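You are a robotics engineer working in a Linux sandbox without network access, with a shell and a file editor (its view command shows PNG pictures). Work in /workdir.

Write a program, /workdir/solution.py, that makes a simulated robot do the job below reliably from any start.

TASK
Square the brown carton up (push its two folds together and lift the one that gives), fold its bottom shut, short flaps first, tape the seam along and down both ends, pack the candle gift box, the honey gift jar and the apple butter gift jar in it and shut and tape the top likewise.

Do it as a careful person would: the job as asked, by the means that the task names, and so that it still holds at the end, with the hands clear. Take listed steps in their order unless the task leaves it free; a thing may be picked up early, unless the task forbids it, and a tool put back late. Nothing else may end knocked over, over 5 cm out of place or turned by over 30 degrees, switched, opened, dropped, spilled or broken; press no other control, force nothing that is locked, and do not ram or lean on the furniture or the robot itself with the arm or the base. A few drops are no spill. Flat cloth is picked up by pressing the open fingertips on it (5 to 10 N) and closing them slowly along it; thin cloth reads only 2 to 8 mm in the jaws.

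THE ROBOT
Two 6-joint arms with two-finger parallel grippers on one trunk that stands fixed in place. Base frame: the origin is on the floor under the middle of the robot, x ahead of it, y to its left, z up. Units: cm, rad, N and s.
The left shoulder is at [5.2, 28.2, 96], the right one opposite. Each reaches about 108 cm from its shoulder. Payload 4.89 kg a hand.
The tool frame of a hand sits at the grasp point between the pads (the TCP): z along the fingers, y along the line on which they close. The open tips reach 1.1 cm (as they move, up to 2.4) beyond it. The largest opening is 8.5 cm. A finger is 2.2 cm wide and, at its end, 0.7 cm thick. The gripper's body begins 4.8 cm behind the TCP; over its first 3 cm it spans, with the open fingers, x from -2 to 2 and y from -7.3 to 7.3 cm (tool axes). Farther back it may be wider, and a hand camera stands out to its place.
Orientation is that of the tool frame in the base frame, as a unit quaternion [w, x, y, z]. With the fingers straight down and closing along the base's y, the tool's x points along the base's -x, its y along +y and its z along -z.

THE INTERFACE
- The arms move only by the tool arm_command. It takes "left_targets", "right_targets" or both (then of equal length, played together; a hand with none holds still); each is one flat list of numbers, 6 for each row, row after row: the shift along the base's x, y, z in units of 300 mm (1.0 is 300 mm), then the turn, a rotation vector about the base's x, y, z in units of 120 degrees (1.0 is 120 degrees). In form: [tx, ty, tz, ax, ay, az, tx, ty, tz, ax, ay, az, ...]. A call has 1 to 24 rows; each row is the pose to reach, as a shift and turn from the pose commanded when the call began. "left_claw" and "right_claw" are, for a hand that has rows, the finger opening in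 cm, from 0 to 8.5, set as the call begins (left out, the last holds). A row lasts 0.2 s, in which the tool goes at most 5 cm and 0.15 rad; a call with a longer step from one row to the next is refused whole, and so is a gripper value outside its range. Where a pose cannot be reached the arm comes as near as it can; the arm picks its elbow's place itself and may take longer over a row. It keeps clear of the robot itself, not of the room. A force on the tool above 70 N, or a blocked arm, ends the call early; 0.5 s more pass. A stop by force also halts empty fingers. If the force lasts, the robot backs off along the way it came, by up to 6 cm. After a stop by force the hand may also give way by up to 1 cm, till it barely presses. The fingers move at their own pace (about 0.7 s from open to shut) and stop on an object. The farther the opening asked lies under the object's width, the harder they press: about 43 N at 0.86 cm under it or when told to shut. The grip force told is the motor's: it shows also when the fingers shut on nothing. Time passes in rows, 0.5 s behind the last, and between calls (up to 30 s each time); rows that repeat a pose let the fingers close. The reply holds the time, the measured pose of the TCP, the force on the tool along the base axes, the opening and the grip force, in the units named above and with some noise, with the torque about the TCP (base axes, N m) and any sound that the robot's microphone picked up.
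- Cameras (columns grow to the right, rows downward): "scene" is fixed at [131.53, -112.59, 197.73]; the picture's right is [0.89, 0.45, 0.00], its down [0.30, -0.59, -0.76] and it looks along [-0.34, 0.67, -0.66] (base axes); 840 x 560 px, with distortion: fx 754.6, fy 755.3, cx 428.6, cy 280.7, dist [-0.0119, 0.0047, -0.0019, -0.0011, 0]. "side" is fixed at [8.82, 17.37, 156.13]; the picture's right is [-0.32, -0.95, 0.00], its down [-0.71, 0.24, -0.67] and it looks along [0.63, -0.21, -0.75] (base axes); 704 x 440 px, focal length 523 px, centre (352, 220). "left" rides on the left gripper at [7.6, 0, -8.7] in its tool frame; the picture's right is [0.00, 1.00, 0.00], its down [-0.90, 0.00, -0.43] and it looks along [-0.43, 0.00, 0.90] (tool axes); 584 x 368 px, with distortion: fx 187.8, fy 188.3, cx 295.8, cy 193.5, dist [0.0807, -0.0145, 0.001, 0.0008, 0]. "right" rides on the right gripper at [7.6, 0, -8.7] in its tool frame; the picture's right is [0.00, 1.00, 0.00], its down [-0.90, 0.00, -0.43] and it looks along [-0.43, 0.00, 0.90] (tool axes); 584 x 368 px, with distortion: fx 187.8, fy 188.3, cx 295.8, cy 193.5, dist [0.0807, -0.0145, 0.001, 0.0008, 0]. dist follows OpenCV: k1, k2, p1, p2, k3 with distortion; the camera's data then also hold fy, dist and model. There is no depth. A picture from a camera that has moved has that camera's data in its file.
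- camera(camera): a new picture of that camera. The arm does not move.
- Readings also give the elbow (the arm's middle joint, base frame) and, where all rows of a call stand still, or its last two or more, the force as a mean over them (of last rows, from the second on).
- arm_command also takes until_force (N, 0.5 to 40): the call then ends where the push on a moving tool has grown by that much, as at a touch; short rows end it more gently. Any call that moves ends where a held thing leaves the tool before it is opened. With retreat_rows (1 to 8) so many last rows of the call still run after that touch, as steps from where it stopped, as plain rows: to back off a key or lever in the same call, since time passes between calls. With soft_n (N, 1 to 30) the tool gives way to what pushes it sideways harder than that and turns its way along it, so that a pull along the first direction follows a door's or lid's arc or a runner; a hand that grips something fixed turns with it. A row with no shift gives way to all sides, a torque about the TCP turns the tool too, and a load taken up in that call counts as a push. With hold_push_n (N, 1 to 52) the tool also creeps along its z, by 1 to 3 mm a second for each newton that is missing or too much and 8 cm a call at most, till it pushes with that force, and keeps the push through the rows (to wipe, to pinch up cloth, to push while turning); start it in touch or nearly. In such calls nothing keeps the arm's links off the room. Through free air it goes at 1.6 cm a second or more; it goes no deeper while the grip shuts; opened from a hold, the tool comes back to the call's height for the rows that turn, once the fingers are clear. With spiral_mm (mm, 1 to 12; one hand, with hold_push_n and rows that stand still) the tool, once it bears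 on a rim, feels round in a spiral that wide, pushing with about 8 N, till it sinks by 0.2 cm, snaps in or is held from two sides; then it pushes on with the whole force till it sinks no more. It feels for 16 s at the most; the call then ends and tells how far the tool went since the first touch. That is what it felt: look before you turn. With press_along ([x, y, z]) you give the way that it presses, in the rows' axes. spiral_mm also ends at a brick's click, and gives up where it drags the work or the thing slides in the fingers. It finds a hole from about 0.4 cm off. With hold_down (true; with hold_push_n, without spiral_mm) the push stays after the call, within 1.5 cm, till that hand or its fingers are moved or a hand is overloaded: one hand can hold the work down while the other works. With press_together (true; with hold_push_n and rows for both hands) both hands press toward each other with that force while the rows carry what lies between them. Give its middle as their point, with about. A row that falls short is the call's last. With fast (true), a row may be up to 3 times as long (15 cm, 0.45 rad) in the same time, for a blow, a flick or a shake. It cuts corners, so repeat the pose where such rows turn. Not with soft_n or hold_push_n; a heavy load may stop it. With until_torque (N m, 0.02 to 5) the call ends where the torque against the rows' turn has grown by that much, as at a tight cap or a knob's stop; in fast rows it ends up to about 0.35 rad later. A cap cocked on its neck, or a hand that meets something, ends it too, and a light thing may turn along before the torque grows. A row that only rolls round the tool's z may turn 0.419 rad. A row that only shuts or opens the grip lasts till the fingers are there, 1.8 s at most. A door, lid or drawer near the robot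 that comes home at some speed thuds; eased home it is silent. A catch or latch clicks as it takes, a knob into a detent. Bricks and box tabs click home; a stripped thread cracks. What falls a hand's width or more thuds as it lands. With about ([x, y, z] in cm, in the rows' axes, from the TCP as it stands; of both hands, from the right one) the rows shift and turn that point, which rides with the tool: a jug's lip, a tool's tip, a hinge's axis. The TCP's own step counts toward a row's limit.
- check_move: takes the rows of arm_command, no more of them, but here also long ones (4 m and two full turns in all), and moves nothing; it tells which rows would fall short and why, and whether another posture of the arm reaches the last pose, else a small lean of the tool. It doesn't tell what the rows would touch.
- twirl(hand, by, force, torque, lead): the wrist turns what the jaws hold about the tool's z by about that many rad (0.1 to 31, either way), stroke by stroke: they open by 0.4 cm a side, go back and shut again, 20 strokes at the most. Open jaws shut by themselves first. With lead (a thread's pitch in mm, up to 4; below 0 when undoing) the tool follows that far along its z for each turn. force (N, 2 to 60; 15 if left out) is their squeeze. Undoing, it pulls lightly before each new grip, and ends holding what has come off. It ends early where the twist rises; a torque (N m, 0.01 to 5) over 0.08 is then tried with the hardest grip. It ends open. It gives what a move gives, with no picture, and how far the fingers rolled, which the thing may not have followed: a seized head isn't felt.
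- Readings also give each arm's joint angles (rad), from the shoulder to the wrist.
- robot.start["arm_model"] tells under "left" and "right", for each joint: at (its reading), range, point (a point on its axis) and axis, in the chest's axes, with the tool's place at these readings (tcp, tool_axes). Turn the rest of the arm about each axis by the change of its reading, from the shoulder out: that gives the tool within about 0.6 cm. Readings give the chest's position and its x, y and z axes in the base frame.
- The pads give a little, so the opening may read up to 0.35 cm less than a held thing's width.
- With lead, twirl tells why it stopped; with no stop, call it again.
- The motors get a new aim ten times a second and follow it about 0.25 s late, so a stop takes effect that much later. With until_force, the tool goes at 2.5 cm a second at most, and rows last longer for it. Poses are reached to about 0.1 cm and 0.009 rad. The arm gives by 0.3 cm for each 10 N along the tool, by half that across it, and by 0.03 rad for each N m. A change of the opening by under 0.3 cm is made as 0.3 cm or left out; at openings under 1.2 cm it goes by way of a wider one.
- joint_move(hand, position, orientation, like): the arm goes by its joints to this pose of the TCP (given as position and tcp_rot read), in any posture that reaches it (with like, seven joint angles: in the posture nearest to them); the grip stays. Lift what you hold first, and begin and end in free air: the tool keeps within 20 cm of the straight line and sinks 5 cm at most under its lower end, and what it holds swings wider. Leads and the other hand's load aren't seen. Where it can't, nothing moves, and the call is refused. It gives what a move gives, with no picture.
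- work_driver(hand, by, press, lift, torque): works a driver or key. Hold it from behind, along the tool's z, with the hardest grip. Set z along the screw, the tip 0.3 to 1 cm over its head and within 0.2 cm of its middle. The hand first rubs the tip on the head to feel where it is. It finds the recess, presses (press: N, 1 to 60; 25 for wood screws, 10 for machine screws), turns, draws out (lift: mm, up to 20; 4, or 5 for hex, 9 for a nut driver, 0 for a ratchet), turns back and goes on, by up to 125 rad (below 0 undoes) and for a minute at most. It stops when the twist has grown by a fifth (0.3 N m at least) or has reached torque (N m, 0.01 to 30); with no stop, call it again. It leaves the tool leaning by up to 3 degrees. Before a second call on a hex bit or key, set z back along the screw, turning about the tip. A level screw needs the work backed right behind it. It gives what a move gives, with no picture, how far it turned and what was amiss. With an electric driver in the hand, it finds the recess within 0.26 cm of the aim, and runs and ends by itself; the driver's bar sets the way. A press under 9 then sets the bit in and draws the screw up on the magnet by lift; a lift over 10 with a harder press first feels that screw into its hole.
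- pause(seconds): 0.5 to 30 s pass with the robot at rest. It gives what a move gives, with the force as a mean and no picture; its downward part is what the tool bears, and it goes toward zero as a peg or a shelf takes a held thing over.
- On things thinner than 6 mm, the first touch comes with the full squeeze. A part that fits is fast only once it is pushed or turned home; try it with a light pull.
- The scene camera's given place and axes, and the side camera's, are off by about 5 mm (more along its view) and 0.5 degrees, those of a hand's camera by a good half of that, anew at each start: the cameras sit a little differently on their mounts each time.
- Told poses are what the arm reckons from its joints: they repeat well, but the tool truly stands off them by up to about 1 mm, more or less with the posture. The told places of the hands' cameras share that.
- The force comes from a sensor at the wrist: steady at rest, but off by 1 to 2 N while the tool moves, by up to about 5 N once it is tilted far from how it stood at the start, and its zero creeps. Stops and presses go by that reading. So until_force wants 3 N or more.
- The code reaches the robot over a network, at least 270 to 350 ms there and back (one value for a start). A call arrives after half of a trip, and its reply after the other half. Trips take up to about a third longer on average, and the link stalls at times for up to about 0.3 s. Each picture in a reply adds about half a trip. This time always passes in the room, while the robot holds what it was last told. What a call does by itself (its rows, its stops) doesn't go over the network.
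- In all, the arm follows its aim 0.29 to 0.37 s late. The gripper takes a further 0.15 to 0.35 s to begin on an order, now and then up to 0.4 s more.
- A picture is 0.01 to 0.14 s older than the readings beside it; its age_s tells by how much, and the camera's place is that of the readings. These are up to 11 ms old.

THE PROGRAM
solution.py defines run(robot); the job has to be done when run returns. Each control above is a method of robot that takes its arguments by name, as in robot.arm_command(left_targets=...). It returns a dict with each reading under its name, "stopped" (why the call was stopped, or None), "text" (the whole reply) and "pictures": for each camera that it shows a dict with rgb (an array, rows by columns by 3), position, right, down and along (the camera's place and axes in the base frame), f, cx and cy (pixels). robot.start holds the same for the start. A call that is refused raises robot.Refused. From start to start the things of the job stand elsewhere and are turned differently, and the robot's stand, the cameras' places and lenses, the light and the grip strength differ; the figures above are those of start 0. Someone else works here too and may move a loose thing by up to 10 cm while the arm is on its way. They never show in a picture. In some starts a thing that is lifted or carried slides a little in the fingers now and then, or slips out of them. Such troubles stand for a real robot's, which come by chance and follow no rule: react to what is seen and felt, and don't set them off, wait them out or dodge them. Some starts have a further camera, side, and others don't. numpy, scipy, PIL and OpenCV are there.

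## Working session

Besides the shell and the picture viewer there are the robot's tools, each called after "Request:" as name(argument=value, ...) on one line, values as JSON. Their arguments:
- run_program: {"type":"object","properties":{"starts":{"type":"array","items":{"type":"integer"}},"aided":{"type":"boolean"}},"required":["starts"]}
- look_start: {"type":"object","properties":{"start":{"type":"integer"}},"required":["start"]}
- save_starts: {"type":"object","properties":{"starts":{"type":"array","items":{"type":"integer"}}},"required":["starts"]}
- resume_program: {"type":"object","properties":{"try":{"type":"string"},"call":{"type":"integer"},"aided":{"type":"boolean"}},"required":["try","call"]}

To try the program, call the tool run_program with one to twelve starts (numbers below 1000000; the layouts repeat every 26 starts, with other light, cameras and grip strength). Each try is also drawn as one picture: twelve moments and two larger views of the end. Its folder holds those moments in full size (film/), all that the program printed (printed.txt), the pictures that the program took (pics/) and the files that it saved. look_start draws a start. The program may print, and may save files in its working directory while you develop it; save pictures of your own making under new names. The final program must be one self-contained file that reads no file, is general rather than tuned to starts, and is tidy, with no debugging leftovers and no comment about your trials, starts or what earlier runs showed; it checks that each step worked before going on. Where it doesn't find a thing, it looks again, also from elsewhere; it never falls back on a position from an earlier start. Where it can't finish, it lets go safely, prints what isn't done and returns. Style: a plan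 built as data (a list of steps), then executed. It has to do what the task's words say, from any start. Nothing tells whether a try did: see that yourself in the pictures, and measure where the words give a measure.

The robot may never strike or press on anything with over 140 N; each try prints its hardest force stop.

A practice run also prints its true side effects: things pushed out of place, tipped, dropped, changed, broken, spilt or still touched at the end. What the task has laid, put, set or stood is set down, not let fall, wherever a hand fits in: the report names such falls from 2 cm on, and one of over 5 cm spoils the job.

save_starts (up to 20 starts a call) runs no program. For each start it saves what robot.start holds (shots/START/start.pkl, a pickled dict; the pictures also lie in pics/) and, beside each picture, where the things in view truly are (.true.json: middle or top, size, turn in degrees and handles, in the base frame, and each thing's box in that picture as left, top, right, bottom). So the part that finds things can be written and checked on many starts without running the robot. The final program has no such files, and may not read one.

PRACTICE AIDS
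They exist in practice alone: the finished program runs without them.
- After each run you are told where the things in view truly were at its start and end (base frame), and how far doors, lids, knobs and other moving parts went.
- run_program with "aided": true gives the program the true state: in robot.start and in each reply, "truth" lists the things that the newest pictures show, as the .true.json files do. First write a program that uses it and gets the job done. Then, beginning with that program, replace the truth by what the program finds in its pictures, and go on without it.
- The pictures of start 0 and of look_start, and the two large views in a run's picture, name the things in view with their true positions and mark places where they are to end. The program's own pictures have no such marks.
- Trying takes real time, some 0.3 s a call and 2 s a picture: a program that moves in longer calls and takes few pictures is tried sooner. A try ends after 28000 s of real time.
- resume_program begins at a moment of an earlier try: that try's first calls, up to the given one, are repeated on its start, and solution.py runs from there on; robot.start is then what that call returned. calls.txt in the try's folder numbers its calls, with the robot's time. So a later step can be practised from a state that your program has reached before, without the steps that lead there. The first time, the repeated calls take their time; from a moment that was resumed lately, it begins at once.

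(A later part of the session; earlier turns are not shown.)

View /workdir/tmp/bot.png

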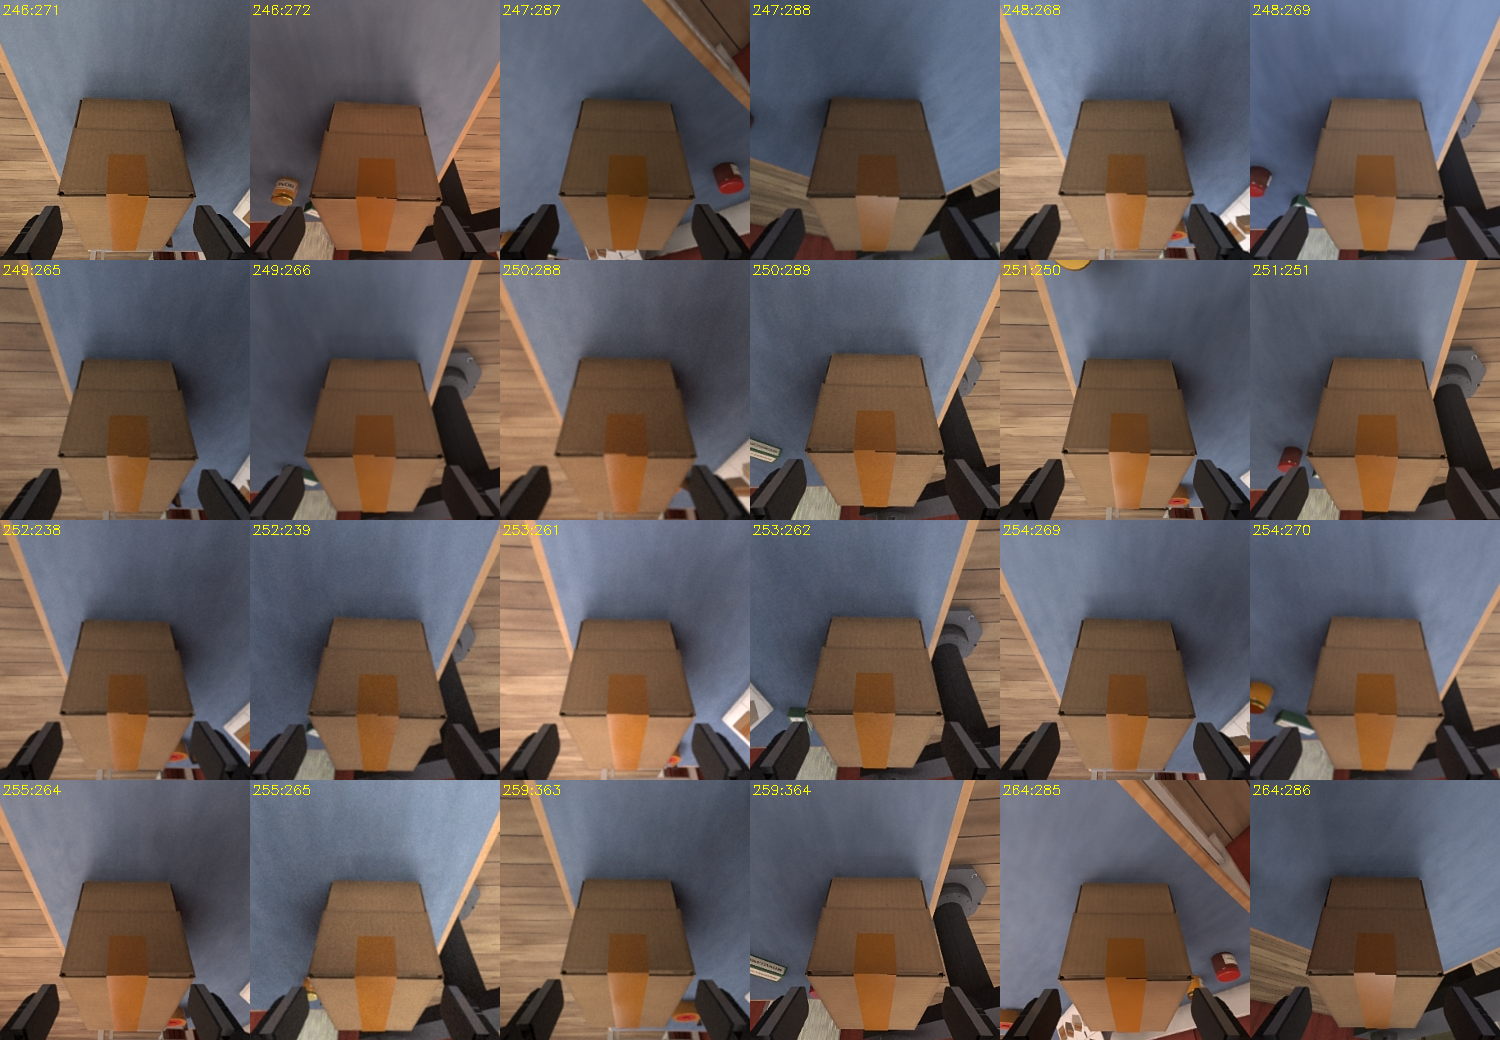

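View /workdir/tmp/top.png

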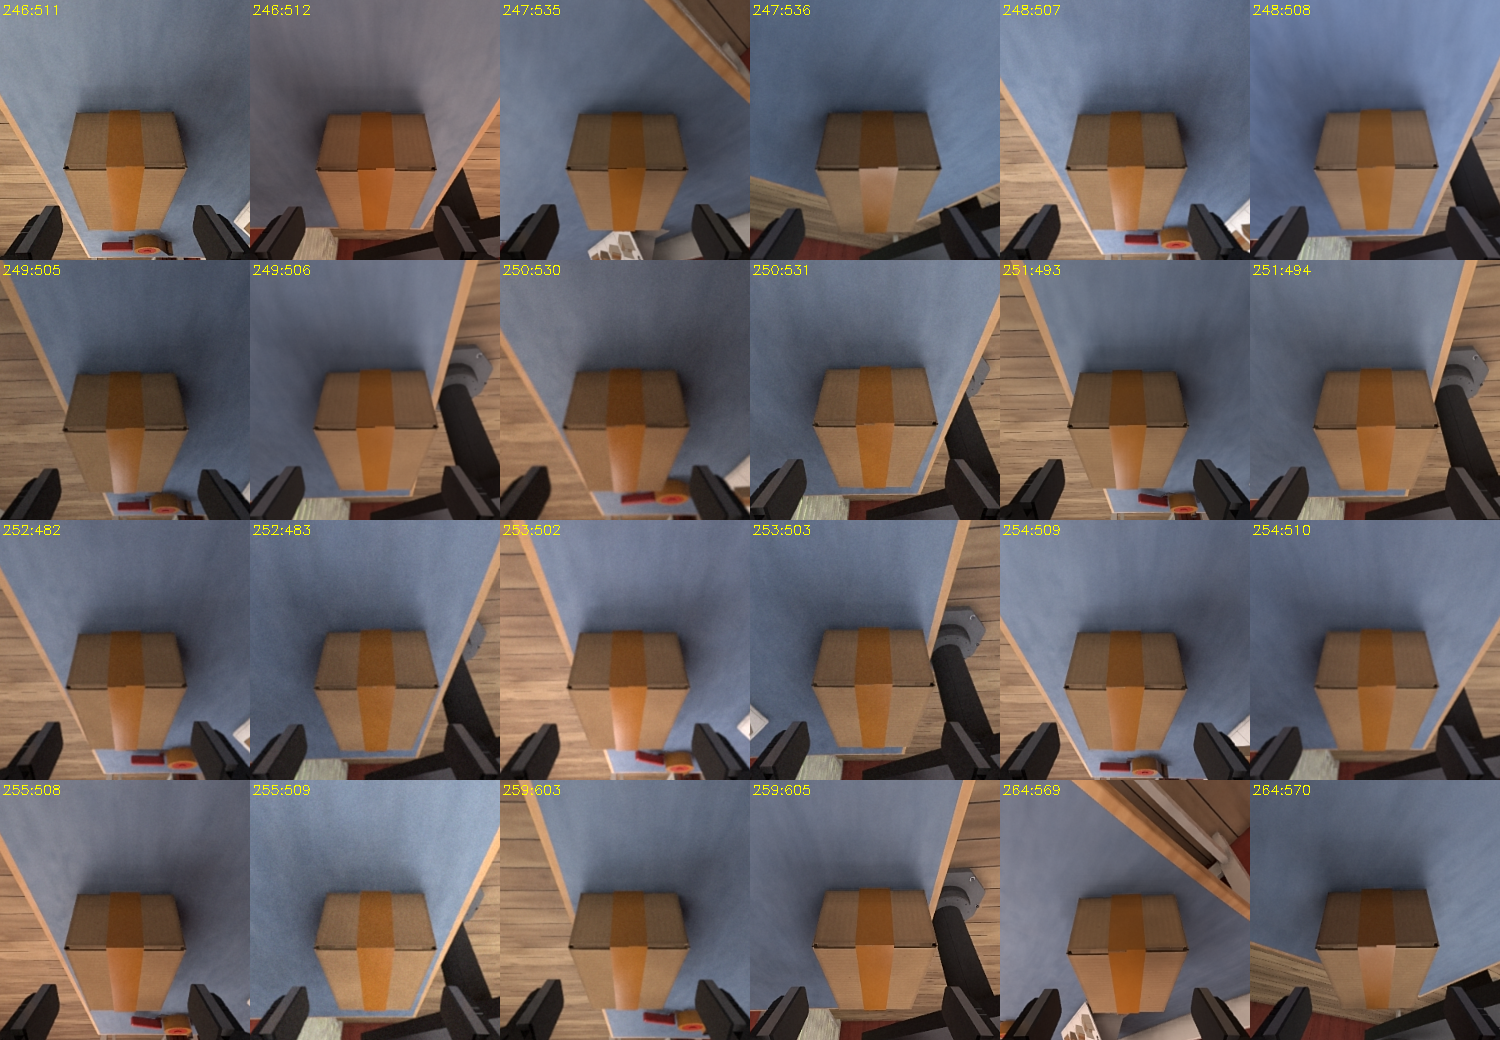

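View /workdir/tmp/in.png

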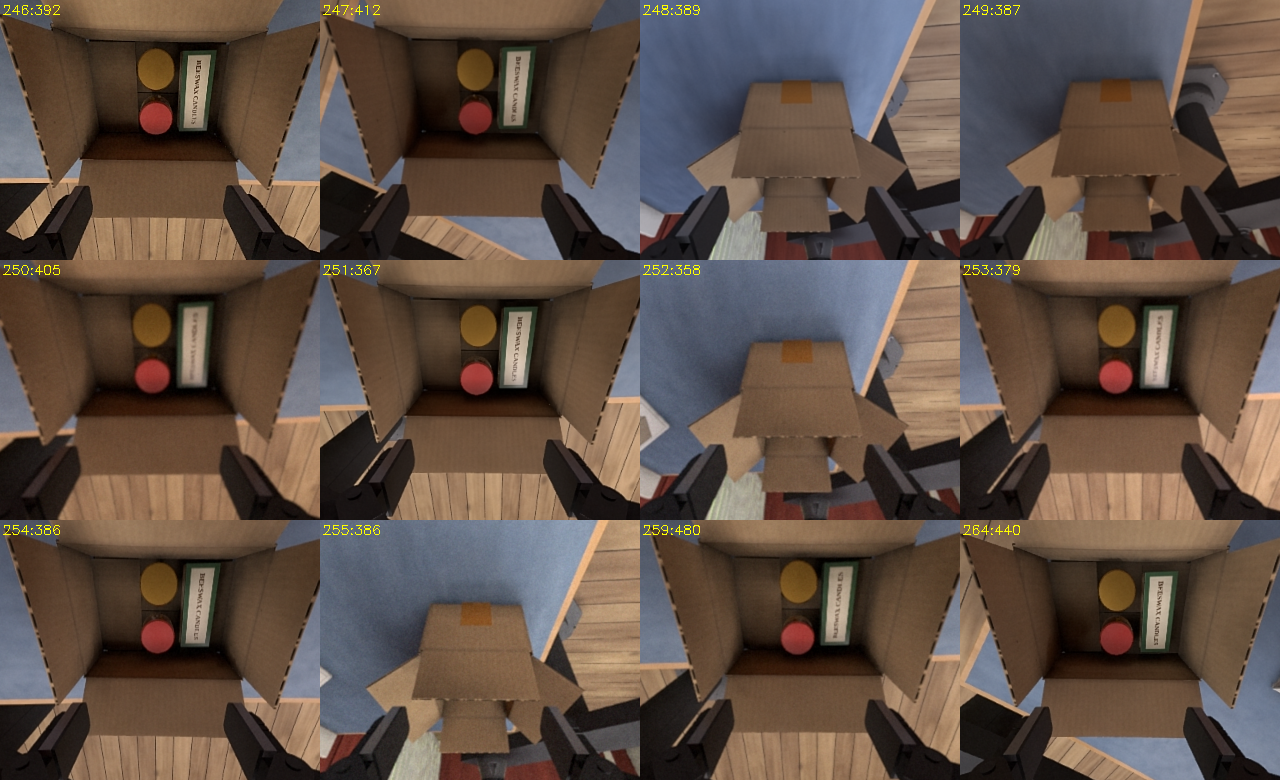

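Request:
run_program(starts=[256,257,258,260,261,262,263,265,266,267,273,290])

```text
start 256: the program ran to its end; ended at 1604 s after 626 calls; force stops 0; side effects: none; picture: runs/124_start256/film.png
truly, at the start (base frame, cm): brown carton middle [80.0, -13.8, 74.2], turned -50.0 degrees; candle gift box middle [68.2, 12.0, 75.6], turned -73.0 degrees; brown carton inside top [76.1, -17.0, 81.8], turned -50.0 degrees; honey gift jar middle [60.7, 3.6, 77.0], turned 127.0 degrees; apple butter gift jar middle [50.9, 4.9, 77.0], turned -138.0 degrees; brown carton back bottom flap middle [82.3, -31.4, 75.1], turned to 0.0 degrees (shut 90.0, open 0.0); brown carton front bottom flap middle [72.7, -19.8, 74.2], turned to 0.0 degrees (shut 90.0, open 0.0); brown carton right bottom flap middle [84.9, -33.8, 74.4], turned to -0.0 degrees (shut 90.0, open 0.0); brown carton left bottom flap middle [70.8, -16.9, 74.8], turned to 0.0 degrees (shut 90.0, open 0.0); brown carton back wall middle [89.5, -25.4, 75.1], turned to 178.0 degrees (shut 90.0, open 0.0); brown carton right wall middle [91.8, -28.1, 74.4], turned to 2.0 degrees (shut 90.0, open 0.0); brown carton left wall middle [77.7, -11.1, 74.8], turned to 2.0 degrees (shut 90.0, open 0.0); brown carton left top flap middle [84.6, -5.4, 74.8], turned to 0.0 degrees (shut 90.0, open 0.0)
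truly, at the end (base frame, cm): brown carton middle [70.6, -4.7, 79.7], turned -47.0 degrees; brown carton back top flap middle [62.1, -12.6, 85.3], turned to 90.3 degrees (shut 90.0, open 0.0); brown carton right top flap middle [69.9, -15.4, 84.9], turned to 90.8 degrees (shut 90.0, open 0.0); brown carton back wall middle [59.3, -15.2, 79.7], turned to 90.2 degrees (shut 90.0, open 0.0); brown carton right wall middle [72.5, -18.2, 79.7], turned to 89.8 degrees (shut 90.0, open 0.0); brown carton front top flap middle [67.8, -7.3, 85.3], turned to 90.3 degrees (shut 90.0, open 0.0); brown carton left top flap middle [60.0, -4.5, 84.9], turned to 90.7 degrees (shut 90.0, open 0.0)
truly, parts that move: brown carton back bottom flap turns from 90 (shut) to 0 (open) degrees: 0 at the start, 0 to 90.4 on the way, 90 at the end; brown carton front bottom flap turns from 90 (shut) to 0 (open) degrees: 0 at the start, 0 to 90.4 on the way, 90 at the end; brown carton right bottom flap turns from 90 (shut) to 0 (open) degrees: -0 at the start, -0.1 to 150 on the way, 89.7 at the end; brown carton left bottom flap turns from 90 (shut) to 0 (open) degrees: 0 at the start, 0 to 149.7 on the way, 89.7 at the end; brown carton back wall turns from 90 (shut) to 0 (open) degrees: 178 at the start, 46.2 to 178 on the way, 90.2 at the end; brown carton right wall turns from 90 (shut) to 0 (open) degrees: 2 at the start, 2 to 133.8 on the way, 89.8 at the end; brown carton left wall turns from 90 (shut) to 0 (open) degrees: 2 at the start, 2 to 133.8 on the way, 89.8 at the end; brown carton left top flap turns from 90 (shut) to 0 (open) degrees: 0 at the start, 0 to 147.9 on the way, 90.7 at the end
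clear the way: the candle gift box has slipped from the left hand
tape the bottom: the tape gun has slipped from the right hand
tape the bottom: the tape gun has slipped from the right hand
tape the top: the tape gun has slipped from the right hand
The carton is packed and taped.

start 257: the program ran to its end; ended at 1194 s after 470 calls; force stops 0; side effects: none; picture: runs/124_start257/film.png
truly, at the start (base frame, cm): brown carton middle [72.6, -6.7, 74.2], turned -49.0 degrees; candle gift box middle [44.9, 8.8, 75.6], turned 90.0 degrees; brown carton inside top [68.9, -10.0, 81.8], turned -49.0 degrees; honey gift jar middle [60.3, 10.5, 77.0], turned 102.0 degrees; apple butter gift jar middle [39.0, 19.6, 77.0], turned -152.0 degrees; brown carton back bottom flap middle [75.5, -24.1, 75.1], turned to 0.0 degrees (shut 90.0, open 0.0); brown carton front bottom flap middle [65.6, -12.9, 74.2], turned to 0.0 degrees (shut 90.0, open 0.0); brown carton left bottom flap middle [63.6, -10.0, 74.8], turned to 0.0 degrees (shut 90.0, open 0.0); brown carton back wall middle [82.5, -17.9, 75.1], turned to 178.0 degrees (shut 90.0, open 0.0); brown carton left wall middle [70.3, -4.1, 74.8], turned to 2.0 degrees (shut 90.0, open 0.0); brown carton back top flap middle [89.6, -11.7, 75.1], turned to 0.0 degrees (shut 90.0, open 0.0); brown carton front top flap middle [79.7, -0.5, 74.2], turned to 0.0 degrees (shut 90.0, open 0.0); brown carton left top flap middle [77.1, 1.9, 74.8], turned to 0.0 degrees (shut 90.0, open 0.0); red tape gun middle [100.3, -33.4, 76.9], turned 53.0 degrees
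truly, at the end (base frame, cm): brown carton middle [71.4, -3.2, 79.7], turned -48.0 degrees; brown carton inside top [65.7, -8.4, 74.8], turned -48.0 degrees; apple butter gift jar middle [63.0, -10.2, 77.4], turned 90.0 degrees; brown carton back top flap middle [63.2, -11.4, 85.3], turned to 90.3 degrees (shut 90.0, open 0.0); brown carton right top flap middle [70.7, -14.2, 84.9], turned to 90.5 degrees (shut 90.0, open 0.0); brown carton back wall middle [60.4, -14.0, 79.7], turned to 92.5 degrees (shut 90.0, open 0.0); brown carton right wall middle [73.4, -16.9, 79.7], turned to 87.5 degrees (shut 90.0, open 0.0); brown carton front top flap middle [68.5, -5.8, 85.3], turned to 90.4 degrees (shut 90.0, open 0.0)
truly, parts that move: brown carton back bottom flap turns from 90 (shut) to 0 (open) degrees: 0 at the start, -1.5 to 90.4 on the way, 90 at the end; brown carton front bottom flap turns from 90 (shut) to 0 (open) degrees: 0 at the start, -1.5 to 90.4 on the way, 90 at the end; brown carton left bottom flap turns from 90 (shut) to 0 (open) degrees: 0 at the start, 0 to 151 on the way, 89.7 at the end; brown carton back wall turns from 90 (shut) to 0 (open) degrees: 178 at the start, 46.2 to 178 on the way, 92.5 at the end; brown carton left wall turns from 90 (shut) to 0 (open) degrees: 2 at the start, 2 to 133.8 on the way, 87.5 at the end; brown carton back top flap turns from 90 (shut) to 0 (open) degrees: 0 at the start, -80.8 to 90.3 on the way, 90.3 at the end; brown carton front top flap turns from 90 (shut) to 0 (open) degrees: 0 at the start, -78.5 to 90.4 on the way, 90.4 at the end; brown carton left top flap turns from 90 (shut) to 0 (open) degrees: 0 at the start, 0 to 151.8 on the way, 92.2 at the end
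pack the candle gift box: the candle gift box is no longer under the hand
The carton is packed and taped.

start 258: the program ran to its end; ended at 1246 s after 483 calls; force stops 0; side effects: none; picture: runs/124_start258/film.png
truly, at the start (base frame, cm): brown carton middle [79.3, -6.2, 74.2], turned -57.0 degrees; candle gift box middle [67.3, 25.5, 75.6], turned -64.0 degrees; brown carton inside top [75.1, -9.0, 81.8], turned -57.0 degrees; honey gift jar middle [65.3, 5.5, 77.0], turned 136.0 degrees; apple butter gift jar middle [52.3, 13.8, 77.0], turned -91.0 degrees; brown carton left bottom flap middle [69.8, -8.2, 74.8], turned to 0.0 degrees (shut 90.0, open 0.0); brown carton front bottom flap middle [71.4, -11.4, 74.2], turned to 0.0 degrees (shut 90.0, open 0.0); brown carton back bottom flap middle [79.6, -23.9, 75.1], turned to 0.0 degrees (shut 90.0, open 0.0); brown carton left wall middle [77.4, -3.3, 74.8], turned to 2.0 degrees (shut 90.0, open 0.0); brown carton right bottom flap middle [81.8, -26.7, 74.4], turned to -0.0 degrees (shut 90.0, open 0.0)
truly, at the end (base frame, cm): brown carton middle [73.0, 0.3, 79.7], turned -45.0 degrees; candle gift box middle [71.9, -9.1, 76.3], turned 47.0 degrees; brown carton inside top [67.5, -5.1, 74.8], turned -45.0 degrees; honey gift jar middle [69.7, -2.0, 77.4], turned -159.0 degrees; apple butter gift jar middle [64.8, -7.1, 77.4], turned 155.0 degrees; brown carton back top flap middle [64.8, -7.8, 85.3], turned to 90.3 degrees (shut 90.0, open 0.0); brown carton back wall middle [62.0, -10.5, 79.7], turned to 90.2 degrees (shut 90.0, open 0.0); brown carton right top flap middle [72.7, -10.3, 84.9], turned to 90.4 degrees (shut 90.0, open 0.0)
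truly, parts that move: brown carton left bottom flap turns from 90 (shut) to 0 (open) degrees: 0 at the start, 0 to 145 on the way, 89.7 at the end; brown carton front bottom flap turns from 90 (shut) to 0 (open) degrees: 0 at the start, 0 to 90.4 on the way, 90 at the end; brown carton back bottom flap turns from 90 (shut) to 0 (open) degrees: 0 at the start, 0 to 90.4 on the way, 90 at the end; brown carton left wall turns from 90 (shut) to 0 (open) degrees: 2 at the start, 2 to 134.3 on the way, 89.8 at the end; brown carton right bottom flap turns from 90 (shut) to 0 (open) degrees: -0 at the start, -0 to 156.1 on the way, 89.7 at the end; brown carton right wall turns from 90 (shut) to 0 (open) degrees: 2 at the start, 2 to 134.3 on the way, 89.8 at the end; brown carton back wall turns from 90 (shut) to 0 (open) degrees: 178 at the start, 45.7 to 178 on the way, 90.2 at the end; brown carton right top flap turns from 90 (shut) to 0 (open) degrees: -0 at the start, -0 to 147.8 on the way, 90.4 at the end
The carton is packed and taped.

start 260: the program ran to its end; ended at 1327 s after 522 calls; force stops 0; side effects: none; picture: runs/124_start260/film.png
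truly, at the start (base frame, cm): brown carton middle [76.7, -4.6, 74.2], turned -45.0 degrees; candle gift box middle [64.0, 22.7, 75.6], turned 66.0 degrees; brown carton inside top [73.2, -8.1, 81.8], turned -45.0 degrees; honey gift jar middle [59.3, -0.3, 77.0], turned 151.0 degrees; apple butter gift jar middle [46.3, 17.0, 77.0], turned 174.0 degrees; brown carton back bottom flap middle [80.7, -21.8, 75.1], turned to 0.0 degrees (shut 90.0, open 0.0); brown carton right bottom flap middle [83.4, -24.0, 74.4], turned to -0.0 degrees (shut 90.0, open 0.0); brown carton front bottom flap middle [70.1, -11.2, 74.2], turned to 0.0 degrees (shut 90.0, open 0.0); brown carton left bottom flap middle [67.9, -8.5, 74.8], turned to 0.0 degrees (shut 90.0, open 0.0); brown carton back wall middle [87.3, -15.2, 75.1], turned to 178.0 degrees (shut 90.0, open 0.0); brown carton right wall middle [89.8, -17.7, 74.4], turned to 2.0 degrees (shut 90.0, open 0.0); brown carton left wall middle [74.2, -2.1, 74.8], turned to 2.0 degrees (shut 90.0, open 0.0); brown carton back top flap middle [94.0, -8.6, 75.1], turned to 0.0 degrees (shut 90.0, open 0.0); brown carton right top flap middle [96.2, -11.3, 74.4], turned to -0.0 degrees (shut 90.0, open 0.0); brown carton front top flap middle [83.4, 2.0, 74.2], turned to 0.0 degrees (shut 90.0, open 0.0); brown carton left top flap middle [80.6, 4.2, 74.8], turned to 0.0 degrees (shut 90.0, open 0.0)
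truly, at the end (base frame, cm): brown carton middle [72.1, -1.6, 79.7], turned -49.0 degrees; candle gift box middle [70.1, -11.5, 76.3], turned 42.0 degrees; honey gift jar middle [68.4, -4.3, 77.4], turned -144.0 degrees; brown carton back top flap middle [63.6, -9.5, 85.3], turned to 90.2 degrees (shut 90.0, open 0.0); brown carton right top flap middle [71.2, -12.4, 84.9], turned to 90.4 degrees (shut 90.0, open 0.0); brown carton back wall middle [60.7, -12.0, 79.7], turned to 91.4 degrees (shut 90.0, open 0.0); brown carton right wall middle [73.7, -15.3, 79.7], turned to 88.6 degrees (shut 90.0, open 0.0)
truly, parts that move: brown carton back bottom flap turns from 90 (shut) to 0 (open) degrees: 0 at the start, 0 to 90.4 on the way, 90 at the end; brown carton right bottom flap turns from 90 (shut) to 0 (open) degrees: -0 at the start, -0.1 to 145.5 on the way, 89.7 at the end; brown carton front bottom flap turns from 90 (shut) to 0 (open) degrees: 0 at the start, 0 to 90.4 on the way, 90 at the end; brown carton left bottom flap turns from 90 (shut) to 0 (open) degrees: 0 at the start, 0 to 154.3 on the way, 90.8 at the end; brown carton back wall turns from 90 (shut) to 0 (open) degrees: 178 at the start, 47.2 to 178 on the way, 91.4 at the end; brown carton right wall turns from 90 (shut) to 0 (open) degrees: 2 at the start, 2 to 132.8 on the way, 88.6 at the end; brown carton left wall turns from 90 (shut) to 0 (open) degrees: 2 at the start, 2 to 132.8 on the way, 88.6 at the end; brown carton back top flap turns from 90 (shut) to 0 (open) degrees: 0 at the start, -80.4 to 90.3 on the way, 90.2 at the end
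tape the bottom: the tape gun has slipped from the right hand
tape the top: the tape gun has slid too far in the fingers
The carton is packed and taped.

start 261: the program ran to its end; ended at 1250 s after 477 calls; force stops 0; side effects: none; picture: runs/124_start261/film.png
truly, at the start (base frame, cm): brown carton middle [83.2, -16.5, 74.2], turned -55.0 degrees; candle gift box middle [78.0, 6.9, 75.6], turned 0.0 degrees; brown carton inside top [79.1, -19.4, 81.8], turned -55.0 degrees; honey gift jar middle [52.8, -12.4, 77.0], turned 55.0 degrees; apple butter gift jar middle [55.9, 9.8, 77.0], turned -60.0 degrees; brown carton left bottom flap middle [73.8, -18.8, 74.8], turned to 0.0 degrees (shut 90.0, open 0.0); brown carton front bottom flap middle [75.5, -21.9, 74.2], turned to 0.0 degrees (shut 90.0, open 0.0); brown carton back bottom flap middle [84.2, -34.2, 75.1], turned to 0.0 degrees (shut 90.0, open 0.0)
truly, at the end (base frame, cm): brown carton middle [70.6, -4.3, 79.7], turned -44.0 degrees; candle gift box middle [69.6, -14.1, 76.3], turned 48.0 degrees; brown carton inside top [65.3, -9.8, 74.8], turned -44.0 degrees; honey gift jar middle [67.1, -7.1, 77.4], turned 144.0 degrees; apple butter gift jar middle [62.8, -12.0, 77.4], turned -172.0 degrees; brown carton back top flap middle [62.9, -12.8, 85.3], turned to 90.3 degrees (shut 90.0, open 0.0); brown carton right top flap middle [70.6, -15.1, 84.9], turned to 90.6 degrees (shut 90.0, open 0.0); brown carton back wall middle [60.2, -15.6, 79.7], turned to 91.8 degrees (shut 90.0, open 0.0); brown carton right wall middle [73.4, -17.7, 79.7], turned to 88.2 degrees (shut 90.0, open 0.0); brown carton front top flap middle [67.9, -7.0, 85.3], turned to 90.3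 degrees (shut 90.0, open 0.0); brown carton left top flap middle [60.2, -4.7, 84.9], turned to 90.1 degrees (shut 90.0, open 0.0)
truly, parts that move: brown carton left bottom flap turns from 90 (shut) to 0 (open) degrees: 0 at the start, 0 to 149 on the way, 89.7 at the end; brown carton front bottom flap turns from 90 (shut) to 0 (open) degrees: 0 at the start, 0 to 90.4 on the way, 90 at the end; brown carton back bottom flap turns from 90 (shut) to 0 (open) degrees: 0 at the start, 0 to 90.4 on the way, 90 at the end; brown carton back wall turns from 90 (shut) to 0 (open) degrees: 178 at the start, 45.3 to 178 on the way, 91.8 at the end; brown carton back top flap turns from 90 (shut) to 0 (open) degrees: 0 at the start, -80.2 to 90.3 on the way, 90.3 at the end; brown carton left top flap turns from 90 (shut) to 0 (open) degrees: 0 at the start, 0 to 148.4 on the way, 90.1 at the end; brown carton left wall turns from 90 (shut) to 0 (open) degrees: 2 at the start, 2 to 134.7 on the way, 88.2 at the end; brown carton front top flap turns from 90 (shut) to 0 (open) degrees: 0 at the start, -78.6 to 90.3 on the way, 90.3 at the end
The carton is packed and taped.

start 262: the program ran to its end; ended at 1241 s after 476 calls; force stops 0; side effects: none; picture: runs/124_start262/film.png
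truly, at the start (base frame, cm): brown carton middle [79.5, -13.8, 74.2], turned -35.0 degrees; candle gift box middle [69.3, 11.3, 75.6], turned 137.0 degrees; brown carton inside top [76.6, -17.8, 81.8], turned -35.0 degrees; honey gift jar middle [56.4, -12.6, 77.0], turned 9.0 degrees; apple butter gift jar middle [65.1, 0.4, 77.0], turned -51.0 degrees; brown carton left bottom flap middle [71.4, -19.1, 74.8], turned to 0.0 degrees (shut 90.0, open 0.0); brown carton front bottom flap middle [74.0, -21.4, 74.2], turned to 0.0 degrees (shut 90.0, open 0.0); brown carton left top flap middle [81.8, -4.4, 74.8], turned to 0.0 degrees (shut 90.0, open 0.0); brown carton left wall middle [76.6, -11.7, 74.8], turned to 2.0 degrees (shut 90.0, open 0.0); brown carton front top flap middle [84.9, -6.1, 74.2], turned to 0.0 degrees (shut 90.0, open 0.0); brown carton back bottom flap middle [86.3, -30.1, 75.1], turned to 0.0 degrees (shut 90.0, open 0.0); brown carton right bottom flap middle [89.3, -31.8, 74.4], turned to -0.0 degrees (shut 90.0, open 0.0)
truly, at the end (base frame, cm): brown carton middle [71.4, -3.0, 79.7], turned -49.0 degrees; candle gift box middle [69.8, -12.7, 76.3], turned -138.0 degrees; honey gift jar middle [68.0, -5.4, 77.4], turned 92.0 degrees; apple butter gift jar middle [62.9, -9.8, 77.4], turned -169.0 degrees; brown carton back top flap middle [63.0, -10.9, 85.3], turned to 90.3 degrees (shut 90.0, open 0.0); brown carton right top flap middle [70.5, -13.8, 84.9], turned to 90.5 degrees (shut 90.0, open 0.0); brown carton back wall middle [60.1, -13.4, 79.7], turned to 92.0 degrees (shut 90.0, open 0.0); brown carton right wall middle [73.1, -16.7, 79.7], turned to 88.0 degrees (shut 90.0, open 0.0)
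truly, parts that move: brown carton left bottom flap turns from 90 (shut) to 0 (open) degrees: 0 at the start, 0 to 155.7 on the way, 91.6 at the end; brown carton front bottom flap turns from 90 (shut) to 0 (open) degrees: 0 at the start, 0 to 90.5 on the way, 90 at the end; brown carton left top flap turns from 90 (shut) to 0 (open) degrees: 0 at the start, 0 to 150.8 on the way, 91.6 at the end; brown carton left wall turns from 90 (shut) to 0 (open) degrees: 2 at the start, 2 to 133.8 on the way, 88 at the end; brown carton front top flap turns from 90 (shut) to 0 (open) degrees: 0 at the start, -78.7 to 90.4 on the way, 90.4 at the end; brown carton back bottom flap turns from 90 (shut) to 0 (open) degrees: 0 at the start, 0 to 90.3 on the way, 90 at the end; brown carton right bottom flap turns from 90 (shut) to 0 (open) degrees: -0 at the start, -0.1 to 146.3 on the way, 89.7 at the end; brown carton right wall turns from 90 (shut) to 0 (open) degrees: 2 at the start, 2 to 133.8 on the way, 88 at the end
tape the bottom: the tape gun has slipped from the right hand
The carton is packed and taped.

start 263: the program ran to its end; ended at 1280 s after 479 calls; force stops 0; side effects: none; picture: runs/124_start263/film.png
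truly, at the start (base frame, cm): candle gift box middle [68.0, 12.2, 75.6], turned -175.0 degrees; brown carton inside top [81.7, -7.7, 81.8], turned -108.0 degrees; honey gift jar middle [62.3, -10.5, 77.0], turned 165.0 degrees; apple butter gift jar middle [47.4, 0.1, 77.0], turned -125.0 degrees; brown carton right bottom flap middle [72.0, -23.9, 74.4], turned to -0.0 degrees (shut 90.0, open 0.0); brown carton back bottom flap middle [72.7, -20.5, 75.1], turned to 0.0 degrees (shut 90.0, open 0.0); brown carton right wall middle [80.5, -26.8, 74.4], turned to 2.0 degrees (shut 90.0, open 0.0); brown carton back wall middle [81.6, -23.4, 75.1], turned to 178.0 degrees (shut 90.0, open 0.0); brown carton right top flap middle [89.1, -29.6, 74.4], turned to -0.0 degrees (shut 90.0, open 0.0); brown carton back top flap middle [90.6, -26.4, 75.1], turned to 0.0 degrees (shut 90.0, open 0.0); brown carton front bottom flap middle [77.5, -6.3, 74.2], turned to 0.0 degrees (shut 90.0, open 0.0); brown carton left bottom flap middle [79.0, -3.0, 74.8], turned to 0.0 degrees (shut 90.0, open 0.0); brown carton left wall middle [87.5, -5.9, 74.8], turned to 2.0 degrees (shut 90.0, open 0.0); brown carton front top flap middle [95.3, -12.2, 74.2], turned to 0.0 degrees (shut 90.0, open 0.0)
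truly, at the end (base frame, cm): brown carton middle [71.6, -3.3, 79.7], turned -47.0 degrees; candle gift box middle [70.0, -12.3, 76.3], turned -137.0 degrees; brown carton inside top [66.0, -8.5, 74.8], turned -47.0 degrees; honey gift jar middle [68.2, -5.6, 77.4], turned -111.0 degrees; apple butter gift jar middle [63.0, -10.5, 77.4], turned 138.0 degrees; brown carton back top flap middle [63.3, -11.3, 85.3], turned to 90.3 degrees (shut 90.0, open 0.0); brown carton right top flap middle [71.0, -14.0, 84.9], turned to 90.0 degrees (shut 90.0, open 0.0); brown carton back wall middle [60.5, -13.9, 79.7], turned to 91.1 degrees (shut 90.0, open 0.0); brown carton right wall middle [73.7, -16.8, 79.7], turned to 88.9 degrees (shut 90.0, open 0.0); brown carton front top flap middle [68.8, -5.9, 85.3], turned to 90.3 degrees (shut 90.0, open 0.0)
truly, parts that move: brown carton right bottom flap turns from 90 (shut) to 0 (open) degrees: -0 at the start, -0 to 149.1 on the way, 89.7 at the end; brown carton back bottom flap turns from 90 (shut) to 0 (open) degrees: 0 at the start, 0 to 90.4 on the way, 90 at the end; brown carton right wall turns from 90 (shut) to 0 (open) degrees: 2 at the start, 2 to 133.5 on the way, 88.9 at the end; brown carton back wall turns from 90 (shut) to 0 (open) degrees: 178 at the start, 46.5 to 178 on the way, 91.1 at the end; brown carton right top flap turns from 90 (shut) to 0 (open) degrees: -0 at the start, -0 to 147.3 on the way, 90 at the end; brown carton back top flap turns from 90 (shut) to 0 (open) degrees: 0 at the start, -80.2 to 90.4 on the way, 90.3 at the end; brown carton front bottom flap turns from 90 (shut) to 0 (open) degrees: 0 at the start, 0 to 90.4 on the way, 90 at the end; brown carton left bottom flap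 turns from 90 (shut) to 0 (open) degrees: 0 at the start, 0 to 150.6 on the way, 89.7 at the end
The carton is packed and taped.

start 265: the program ran to its end; ended at 1239 s after 461 calls; force stops 0; side effects: none; picture: runs/124_start265/film.png
truly, at the start (base frame, cm): brown carton middle [74.1, -10.1, 74.2], turned -44.0 degrees; candle gift box middle [66.8, 16.4, 75.6], turned -161.0 degrees; brown carton inside top [70.6, -13.6, 81.8], turned -44.0 degrees; honey gift jar middle [70.0, 31.6, 77.0], turned 102.0 degrees; apple butter gift jar middle [50.4, 12.0, 77.0], turned -52.0 degrees; brown carton left bottom flap middle [65.3, -14.1, 74.8], turned to 0.0 degrees (shut 90.0, open 0.0); brown carton front bottom flap middle [67.5, -16.8, 74.2], turned to 0.0 degrees (shut 90.0, open 0.0); brown carton back bottom flap middle [78.2, -27.3, 75.1], turned to 0.0 degrees (shut 90.0, open 0.0); brown carton left wall middle [71.6, -7.6, 74.8], turned to 2.0 degrees (shut 90.0, open 0.0); brown carton right bottom flap middle [81.0, -29.5, 74.4], turned to -0.0 degrees (shut 90.0, open 0.0); brown carton back wall middle [84.8, -20.6, 75.1], turned to 178.0 degrees (shut 90.0, open 0.0); brown carton left top flap middle [77.8, -1.2, 74.8], turned to 0.0 degrees (shut 90.0, open 0.0); brown carton right wall middle [87.3, -23.0, 74.4], turned to 2.0 degrees (shut 90.0, open 0.0)
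truly, at the end (base frame, cm): brown carton middle [72.8, -1.5, 79.7], turned -46.0 degrees; candle gift box middle [71.0, -11.1, 76.3], turned -134.0 degrees; brown carton inside top [67.2, -6.7, 74.8], turned -46.0 degrees; honey gift jar middle [69.0, -4.3, 77.4], turned 148.0 degrees; apple butter gift jar middle [64.4, -8.9, 77.4], turned -165.0 degrees; brown carton back top flap middle [64.6, -9.6, 85.3], turned to 90.3 degrees (shut 90.0, open 0.0); brown carton right top flap middle [72.3, -12.2, 84.9], turned to 90.8 degrees (shut 90.0, open 0.0); brown carton back wall middle [61.8, -12.2, 79.7], turned to 91.0 degrees (shut 90.0, open 0.0); brown carton right wall middle [75.0, -15.0, 79.7], turned to 89.0 degrees (shut 90.0, open 0.0)
truly, parts that move: brown carton left bottom flap turns from 90 (shut) to 0 (open) degrees: 0 at the start, 0 to 147 on the way, 89.7 at the end; brown carton front bottom flap turns from 90 (shut) to 0 (open) degrees: 0 at the start, 0 to 90.4 on the way, 90 at the end; brown carton back bottom flap turns from 90 (shut) to 0 (open) degrees: 0 at the start, 0 to 90.4 on the way, 90 at the end; brown carton left wall turns from 90 (shut) to 0 (open) degrees: 2 at the start, 2 to 134.4 on the way, 89 at the end; brown carton right bottom flap turns from 90 (shut) to 0 (open) degrees: -0 at the start, -0 to 153.2 on the way, 89.7 at the end; brown carton back wall turns from 90 (shut) to 0 (open) degrees: 178 at the start, 45.6 to 178 on the way, 91 at the end; brown carton left top flap turns from 90 (shut) to 0 (open) degrees: 0 at the start, 0 to 148.2 on the way, 90.6 at the end; brown carton right wall turns from 90 (shut) to 0 (open) degrees: 2 at the start, 2 to 134.4 on the way, 89 at the end
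The carton is packed and taped.

start 266: the program ran to its end; ended at 1316 s after 511 calls; force stops 0; side effects: none; picture: runs/124_start266/film.png
truly, at the start (base frame, cm): brown carton middle [79.3, -7.2, 74.2], turned 62.0 degrees; candle gift box middle [59.8, 24.4, 75.6], turned 75.0 degrees; brown carton inside top [83.7, -9.6, 81.8], turned 62.0 degrees; honey gift jar middle [61.4, 6.6, 77.0], turned 134.0 degrees; apple butter gift jar middle [52.7, 15.2, 77.0], turned -134.0 degrees; brown carton right top flap middle [80.2, 13.4, 74.4], turned to -0.0 degrees (shut 90.0, open 0.0); brown carton back top flap middle [78.2, 10.5, 75.1], turned to 0.0 degrees (shut 90.0, open 0.0); brown carton left top flap middle [69.7, -6.0, 74.8], turned to 0.0 degrees (shut 90.0, open 0.0); brown carton left wall middle [77.6, -10.3, 74.8], turned to 2.0 degrees (shut 90.0, open 0.0); brown carton back wall middle [86.4, 6.0, 75.1], turned to 178.0 degrees (shut 90.0, open 0.0); brown carton left bottom flap middle [85.6, -14.6, 74.8], turned to 0.0 degrees (shut 90.0, open 0.0); brown carton front top flap middle [71.1, -2.7, 74.2], turned to 0.0 degrees (shut 90.0, open 0.0); brown carton front bottom flap middle [87.6, -11.7, 74.2], turned to 0.0 degrees (shut 90.0, open 0.0)
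truly, at the end (base frame, cm): brown carton middle [73.9, 0.0, 79.7], turned -48.0 degrees; candle gift box middle [72.1, -9.9, 76.3], turned 44.0 degrees; brown carton inside top [68.2, -5.2, 74.8], turned -48.0 degrees; honey gift jar middle [70.3, -2.8, 77.4], turned -163.0 degrees; apple butter gift jar middle [65.4, -7.2, 77.4], turned 109.0 degrees; brown carton back top flap middle [65.4, -7.9, 85.3], turned to 90.3 degrees (shut 90.0, open 0.0); brown carton right top flap middle [73.1, -10.7, 84.8], turned to 91.3 degrees (shut 90.0, open 0.0); brown carton back wall middle [62.6, -10.5, 79.7], turned to 90.8 degrees (shut 90.0, open 0.0)
truly, parts that move: brown carton right top flap turns from 90 (shut) to 0 (open) degrees: -0 at the start, -0.1 to 150.4 on the way, 91.3 at the end; brown carton back top flap turns from 90 (shut) to 0 (open) degrees: 0 at the start, -79.7 to 90.4 on the way, 90.3 at the end; brown carton left top flap turns from 90 (shut) to 0 (open) degrees: 0 at the start, 0 to 147.5 on the way, 90.5 at the end; brown carton left wall turns from 90 (shut) to 0 (open) degrees: 2 at the start, 2 to 133.6 on the way, 89.2 at the end; brown carton back wall turns from 90 (shut) to 0 (open) degrees: 178 at the start, 46.4 to 178 on the way, 90.8 at the end; brown carton left bottom flap turns from 90 (shut) to 0 (open) degrees: 0 at the start, 0 to 151.5 on the way, 89.7 at the end; brown carton front top flap turns from 90 (shut) to 0 (open) degrees: 0 at the start, -78.9 to 90.3 on the way, 90.3 at the end; brown carton front bottom flap turns from 90 (shut) to 0 (open) degrees: 0 at the start, 0 to 90.4 on the way, 90 at the end
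The carton is packed and taped.

start 267: the program ran to its end; ended at 1468 s after 611 calls; force stops 0; side effects: none; picture: runs/124_start267/film.png
truly, at the start (base frame, cm): brown carton middle [81.8, -18.4, 74.2], turned -38.0 degrees; candle gift box middle [78.0, 9.3, 75.6], turned 51.0 degrees; brown carton inside top [78.8, -22.4, 81.8], turned -38.0 degrees; honey gift jar middle [54.8, 8.7, 77.0], turned 113.0 degrees; apple butter gift jar middle [65.8, 1.8, 77.0], turned -21.0 degrees; brown carton left bottom flap middle [73.5, -23.4, 74.8], turned to 0.0 degrees (shut 90.0, open 0.0); brown carton front bottom flap middle [76.1, -25.9, 74.2], turned to 0.0 degrees (shut 90.0, open 0.0); brown carton left wall middle [79.0, -16.3, 74.8], turned to 2.0 degrees (shut 90.0, open 0.0)
truly, at the end (base frame, cm): brown carton middle [73.1, -1.3, 79.7], turned -48.0 degrees; brown carton right top flap middle [72.4, -12.1, 84.8], turned to 91.1 degrees (shut 90.0, open 0.0); brown carton front top flap middle [70.3, -3.9, 85.3], turned to 90.3 degrees (shut 90.0, open 0.0); brown carton right wall middle [75.0, -14.9, 79.7], turned to 88.9 degrees (shut 90.0, open 0.0); brown carton back top flap middle [64.7, -9.2, 85.3], turned to 90.3 degrees (shut 90.0, open 0.0); brown carton left top flap middle [62.6, -1.1, 84.9], turned to 90.4 degrees (shut 90.0, open 0.0); brown carton back wall middle [61.9, -11.8, 79.7], turned to 91.1 degrees (shut 90.0, open 0.0); brown carton left wall middle [60.0, 1.7, 79.7], turned to 88.9 degrees (shut 90.0, open 0.0); leaflet middle [124.8, 8.3, 87.3], turned -45.0 degrees
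truly, parts that move: brown carton left bottom flap turns from 90 (shut) to 0 (open) degrees: 0 at the start, 0 to 147.2 on the way, 89.7 at the end; brown carton front bottom flap turns from 90 (shut) to 0 (open) degrees: 0 at the start, 0 to 90.4 on the way, 90 at the end; brown carton left wall turns from 90 (shut) to 0 (open) degrees: 2 at the start, 2 to 133.9 on the way, 88.9 at the end; brown carton back bottom flap turns from 90 (shut) to 0 (open) degrees: 0 at the start, 0 to 90.5 on the way, 90 at the end; brown carton back wall turns from 90 (shut) to 0 (open) degrees: 178 at the start, 46.1 to 178 on the way, 91.1 at the end; brown carton right bottom flap turns from 90 (shut) to 0 (open) degrees: -0 at the start, -0.1 to 152.9 on the way, 89.7 at the end; brown carton right wall turns from 90 (shut) to 0 (open) degrees: 2 at the start, 2 to 133.9 on the way, 88.9 at the end; brown carton back top flap turns from 90 (shut) to 0 (open) degrees: 0 at the start, -77.8 to 90.4 on the way, 90.3 at the end
tape the top: the tape gun has slipped from the right hand
tape the top: the tape gun is not to be found
tape the top: the tape gun is not to be found
tape the top: the tape gun is not to be found
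tape the top: the tape gun is not to be found
Not done: tape the top; leave the tape gun in order; take the hands away

start 273: the program ran to its end; ended at 1371 s after 489 calls; force stops 0; side effects: none; picture: runs/124_start273/film.png
truly, at the start (base frame, cm): brown carton middle [36.3, -54.7, 74.2], turned -90.0 degrees; candle gift box middle [60.2, -21.0, 75.6], turned -92.0 degrees; brown carton inside top [31.3, -54.7, 81.8], turned -90.0 degrees; honey gift jar middle [47.4, -32.5, 77.0], turned 12.0 degrees; apple butter gift jar middle [38.7, -28.5, 77.0], turned 140.0 degrees; brown carton left top flap middle [45.3, -51.2, 74.8], turned to 0.0 degrees (shut 90.0, open 0.0); brown carton front top flap middle [45.7, -54.8, 74.2], turned to 0.0 degrees (shut 90.0, open 0.0); brown carton left wall middle [36.3, -51.2, 74.8], turned to 2.0 degrees (shut 90.0, open 0.0); brown carton back top flap middle [45.6, -69.8, 75.1], turned to 0.0 degrees (shut 90.0, open 0.0); brown carton right top flap middle [45.2, -73.3, 74.4], turned to -0.0 degrees (shut 90.0, open 0.0); brown carton back wall middle [36.2, -69.7, 75.1], turned to 178.0 degrees (shut 90.0, open 0.0); brown carton left bottom flap middle [27.3, -51.2, 74.8], turned to 0.0 degrees (shut 90.0, open 0.0); brown carton right wall middle [36.2, -73.3, 74.4], turned to 2.0 degrees (shut 90.0, open 0.0); brown carton front bottom flap middle [26.9, -54.7, 74.2], turned to 0.0 degrees (shut 90.0, open 0.0); brown carton back bottom flap middle [26.9, -69.7, 75.1], turned to 0.0 degrees (shut 90.0, open 0.0); leaflet middle [87.2, -64.4, 87.3], turned -82.0 degrees
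truly, at the end (base frame, cm): brown carton middle [63.7, -12.0, 79.7], turned -55.0 degrees; candle gift box middle [61.4, -21.1, 76.3], turned -144.0 degrees; brown carton inside top [57.4, -16.4, 74.8], turned -55.0 degrees; honey gift jar middle [60.3, -14.1, 77.4], turned 87.0 degrees; apple butter gift jar middle [54.9, -17.8, 77.4], turned 113.0 degrees; brown carton right top flap middle [61.7, -22.6, 84.8], turned to 91.7 degrees (shut 90.0, open 0.0); brown carton back top flap middle [54.4, -18.9, 85.3], turned to 90.3 degrees (shut 90.0, open 0.0); brown carton right wall middle [63.9, -25.7, 79.7], turned to 88.5 degrees (shut 90.0, open 0.0); brown carton back wall middle [51.3, -21.1, 79.7], turned to 91.5 degrees (shut 90.0, open 0.0); brown carton front top flap middle [60.6, -14.2, 85.3], turned to 90.3 degrees (shut 90.0, open 0.0); brown carton left top flap middle [53.4, -10.4, 84.9], turned to 90.4 degrees (shut 90.0, open 0.0); brown carton right bottom flap middle [61.7, -22.6, 74.5], turned to 89.7 degrees (shut 90.0, open 0.0); brown carton back bottom flap middle [54.4, -18.9, 74.2], turned to 90.0 degrees (shut 90.0, open 0.0); brown carton front bottom flap middle [60.6, -14.2, 74.2], turned to 90.0 degrees (shut 90.0, open 0.0); brown carton left wall middle [51.1, -7.4, 79.7], turned to 88.5 degrees (shut 90.0, open 0.0)
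truly, parts that move: brown carton left top flap turns from 90 (shut) to 0 (open) degrees: 0 at the start, 0 to 147.4 on the way, 90.4 at the end; brown carton front top flap turns from 90 (shut) to 0 (open) degrees: 0 at the start, -80.4 to 90.4 on the way, 90.3 at the end; brown carton left wall turns from 90 (shut) to 0 (open) degrees: 2 at the start, 2 to 133.6 on the way, 88.5 at the end; brown carton back top flap turns from 90 (shut) to 0 (open) degrees: 0 at the start, -78.3 to 90.4 on the way, 90.3 at the end; brown carton right top flap turns from 90 (shut) to 0 (open) degrees: -0 at the start, -0 to 151 on the way, 91.7 at the end; brown carton back wall turns from 90 (shut) to 0 (open) degrees: 178 at the start, 46.4 to 178 on the way, 91.5 at the end; brown carton left bottom flap turns from 90 (shut) to 0 (open) degrees: 0 at the start, 0 to 149.9 on the way, 89.7 at the end; brown carton right wall turns from 90 (shut) to 0 (open) degrees: 2 at the start, 2 to 133.6 on the way, 88.5 at the end
The carton is packed and taped.

start 290: the program ran to its end; ended at 1397 s after 492 calls; force stops 0; side effects: none; picture: runs/124_start290/film.png
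truly, at the start (base frame, cm): brown carton middle [38.5, -50.5, 74.2], turned -88.0 degrees; candle gift box middle [45.9, -13.2, 75.6], turned -161.0 degrees; brown carton inside top [33.5, -50.7, 81.8], turned -88.0 degrees; honey gift jar middle [47.9, -29.1, 77.0], turned 128.0 degrees; apple butter gift jar middle [35.1, -27.9, 77.0], turned 146.0 degrees; brown carton left wall middle [38.4, -47.0, 74.8], turned to 2.0 degrees (shut 90.0, open 0.0); brown carton left top flap middle [47.4, -46.7, 74.8], turned to 0.0 degrees (shut 90.0, open 0.0); brown carton front top flap middle [47.9, -50.2, 74.2], turned to 0.0 degrees (shut 90.0, open 0.0); brown carton left bottom flap middle [29.4, -47.4, 74.8], turned to 0.0 degrees (shut 90.0, open 0.0); brown carton back wall middle [39.0, -65.5, 75.1], turned to 178.0 degrees (shut 90.0, open 0.0); brown carton front bottom flap middle [29.1, -50.9, 74.2], turned to 0.0 degrees (shut 90.0, open 0.0); brown carton back top flap middle [48.4, -65.2, 75.1], turned to 0.0 degrees (shut 90.0, open 0.0); brown carton right wall middle [39.2, -69.0, 74.4], turned to 2.0 degrees (shut 90.0, open 0.0); brown carton right top flap middle [48.1, -68.7, 74.4], turned to -0.0 degrees (shut 90.0, open 0.0); brown carton back bottom flap middle [29.7, -65.9, 75.1], turned to 0.0 degrees (shut 90.0, open 0.0); brown carton right bottom flap middle [30.2, -69.4, 74.4], turned to -0.0 degrees (shut 90.0, open 0.0)
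truly, at the end (base frame, cm): brown carton middle [64.3, -9.4, 79.7], turned -52.0 degrees; candle gift box middle [62.4, -18.5, 76.3], turned -140.0 degrees; brown carton inside top [58.2, -14.1, 74.8], turned -52.0 degrees; honey gift jar middle [60.7, -11.8, 77.4], turned -171.0 degrees; apple butter gift jar middle [55.8, -15.9, 77.4], turned -13.0 degrees; brown carton right top flap middle [62.8, -20.2, 84.8], turned to 91.7 degrees (shut 90.0, open 0.0); brown carton back top flap middle [55.4, -16.8, 85.3], turned to 90.3 degrees (shut 90.0, open 0.0); brown carton right wall middle [65.2, -23.1, 79.7], turned to 88.6 degrees (shut 90.0, open 0.0); brown carton back wall middle [52.3, -19.1, 79.7], turned to 91.4 degrees (shut 90.0, open 0.0); brown carton front top flap middle [61.3, -11.8, 85.3], turned to 90.3 degrees (shut 90.0, open 0.0); leaflet middle [74.7, -66.3, 87.3], turned -81.0 degrees; brown carton left top flap middle [53.9, -8.4, 84.9], turned to 90.0 degrees (shut 90.0, open 0.0); brown carton back bottom flap middle [55.4, -16.8, 74.2], turned to 90.0 degrees (shut 90.0, open 0.0)
truly, parts that move: brown carton left wall turns from 90 (shut) to 0 (open) degrees: 2 at the start, 2 to 132.2 on the way, 88.6 at the end; brown carton left top flap turns from 90 (shut) to 0 (open) degrees: 0 at the start, 0 to 145.4 on the way, 90 at the end; brown carton front top flap turns from 90 (shut) to 0 (open) degrees: 0 at the start, -80.2 to 90.4 on the way, 90.3 at the end; brown carton left bottom flap turns from 90 (shut) to 0 (open) degrees: 0 at the start, 0 to 152.6 on the way, 89.9 at the end; brown carton back wall turns from 90 (shut) to 0 (open) degrees: 178 at the start, 47.8 to 178 on the way, 91.4 at the end; brown carton front bottom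 flap turns from 90 (shut) to 0 (open) degrees: 0 at the start, 0 to 90.4 on the way, 90 at the end; brown carton back top flap turns from 90 (shut) to 0 (open) degrees: 0 at the start, -78.9 to 90.3 on the way, 90.3 at the end; brown carton right wall turns from 90 (shut) to 0 (open) degrees: 2 at the start, 2 to 132.2 on the way, 88.6 at the end
The carton is packed and taped.
```

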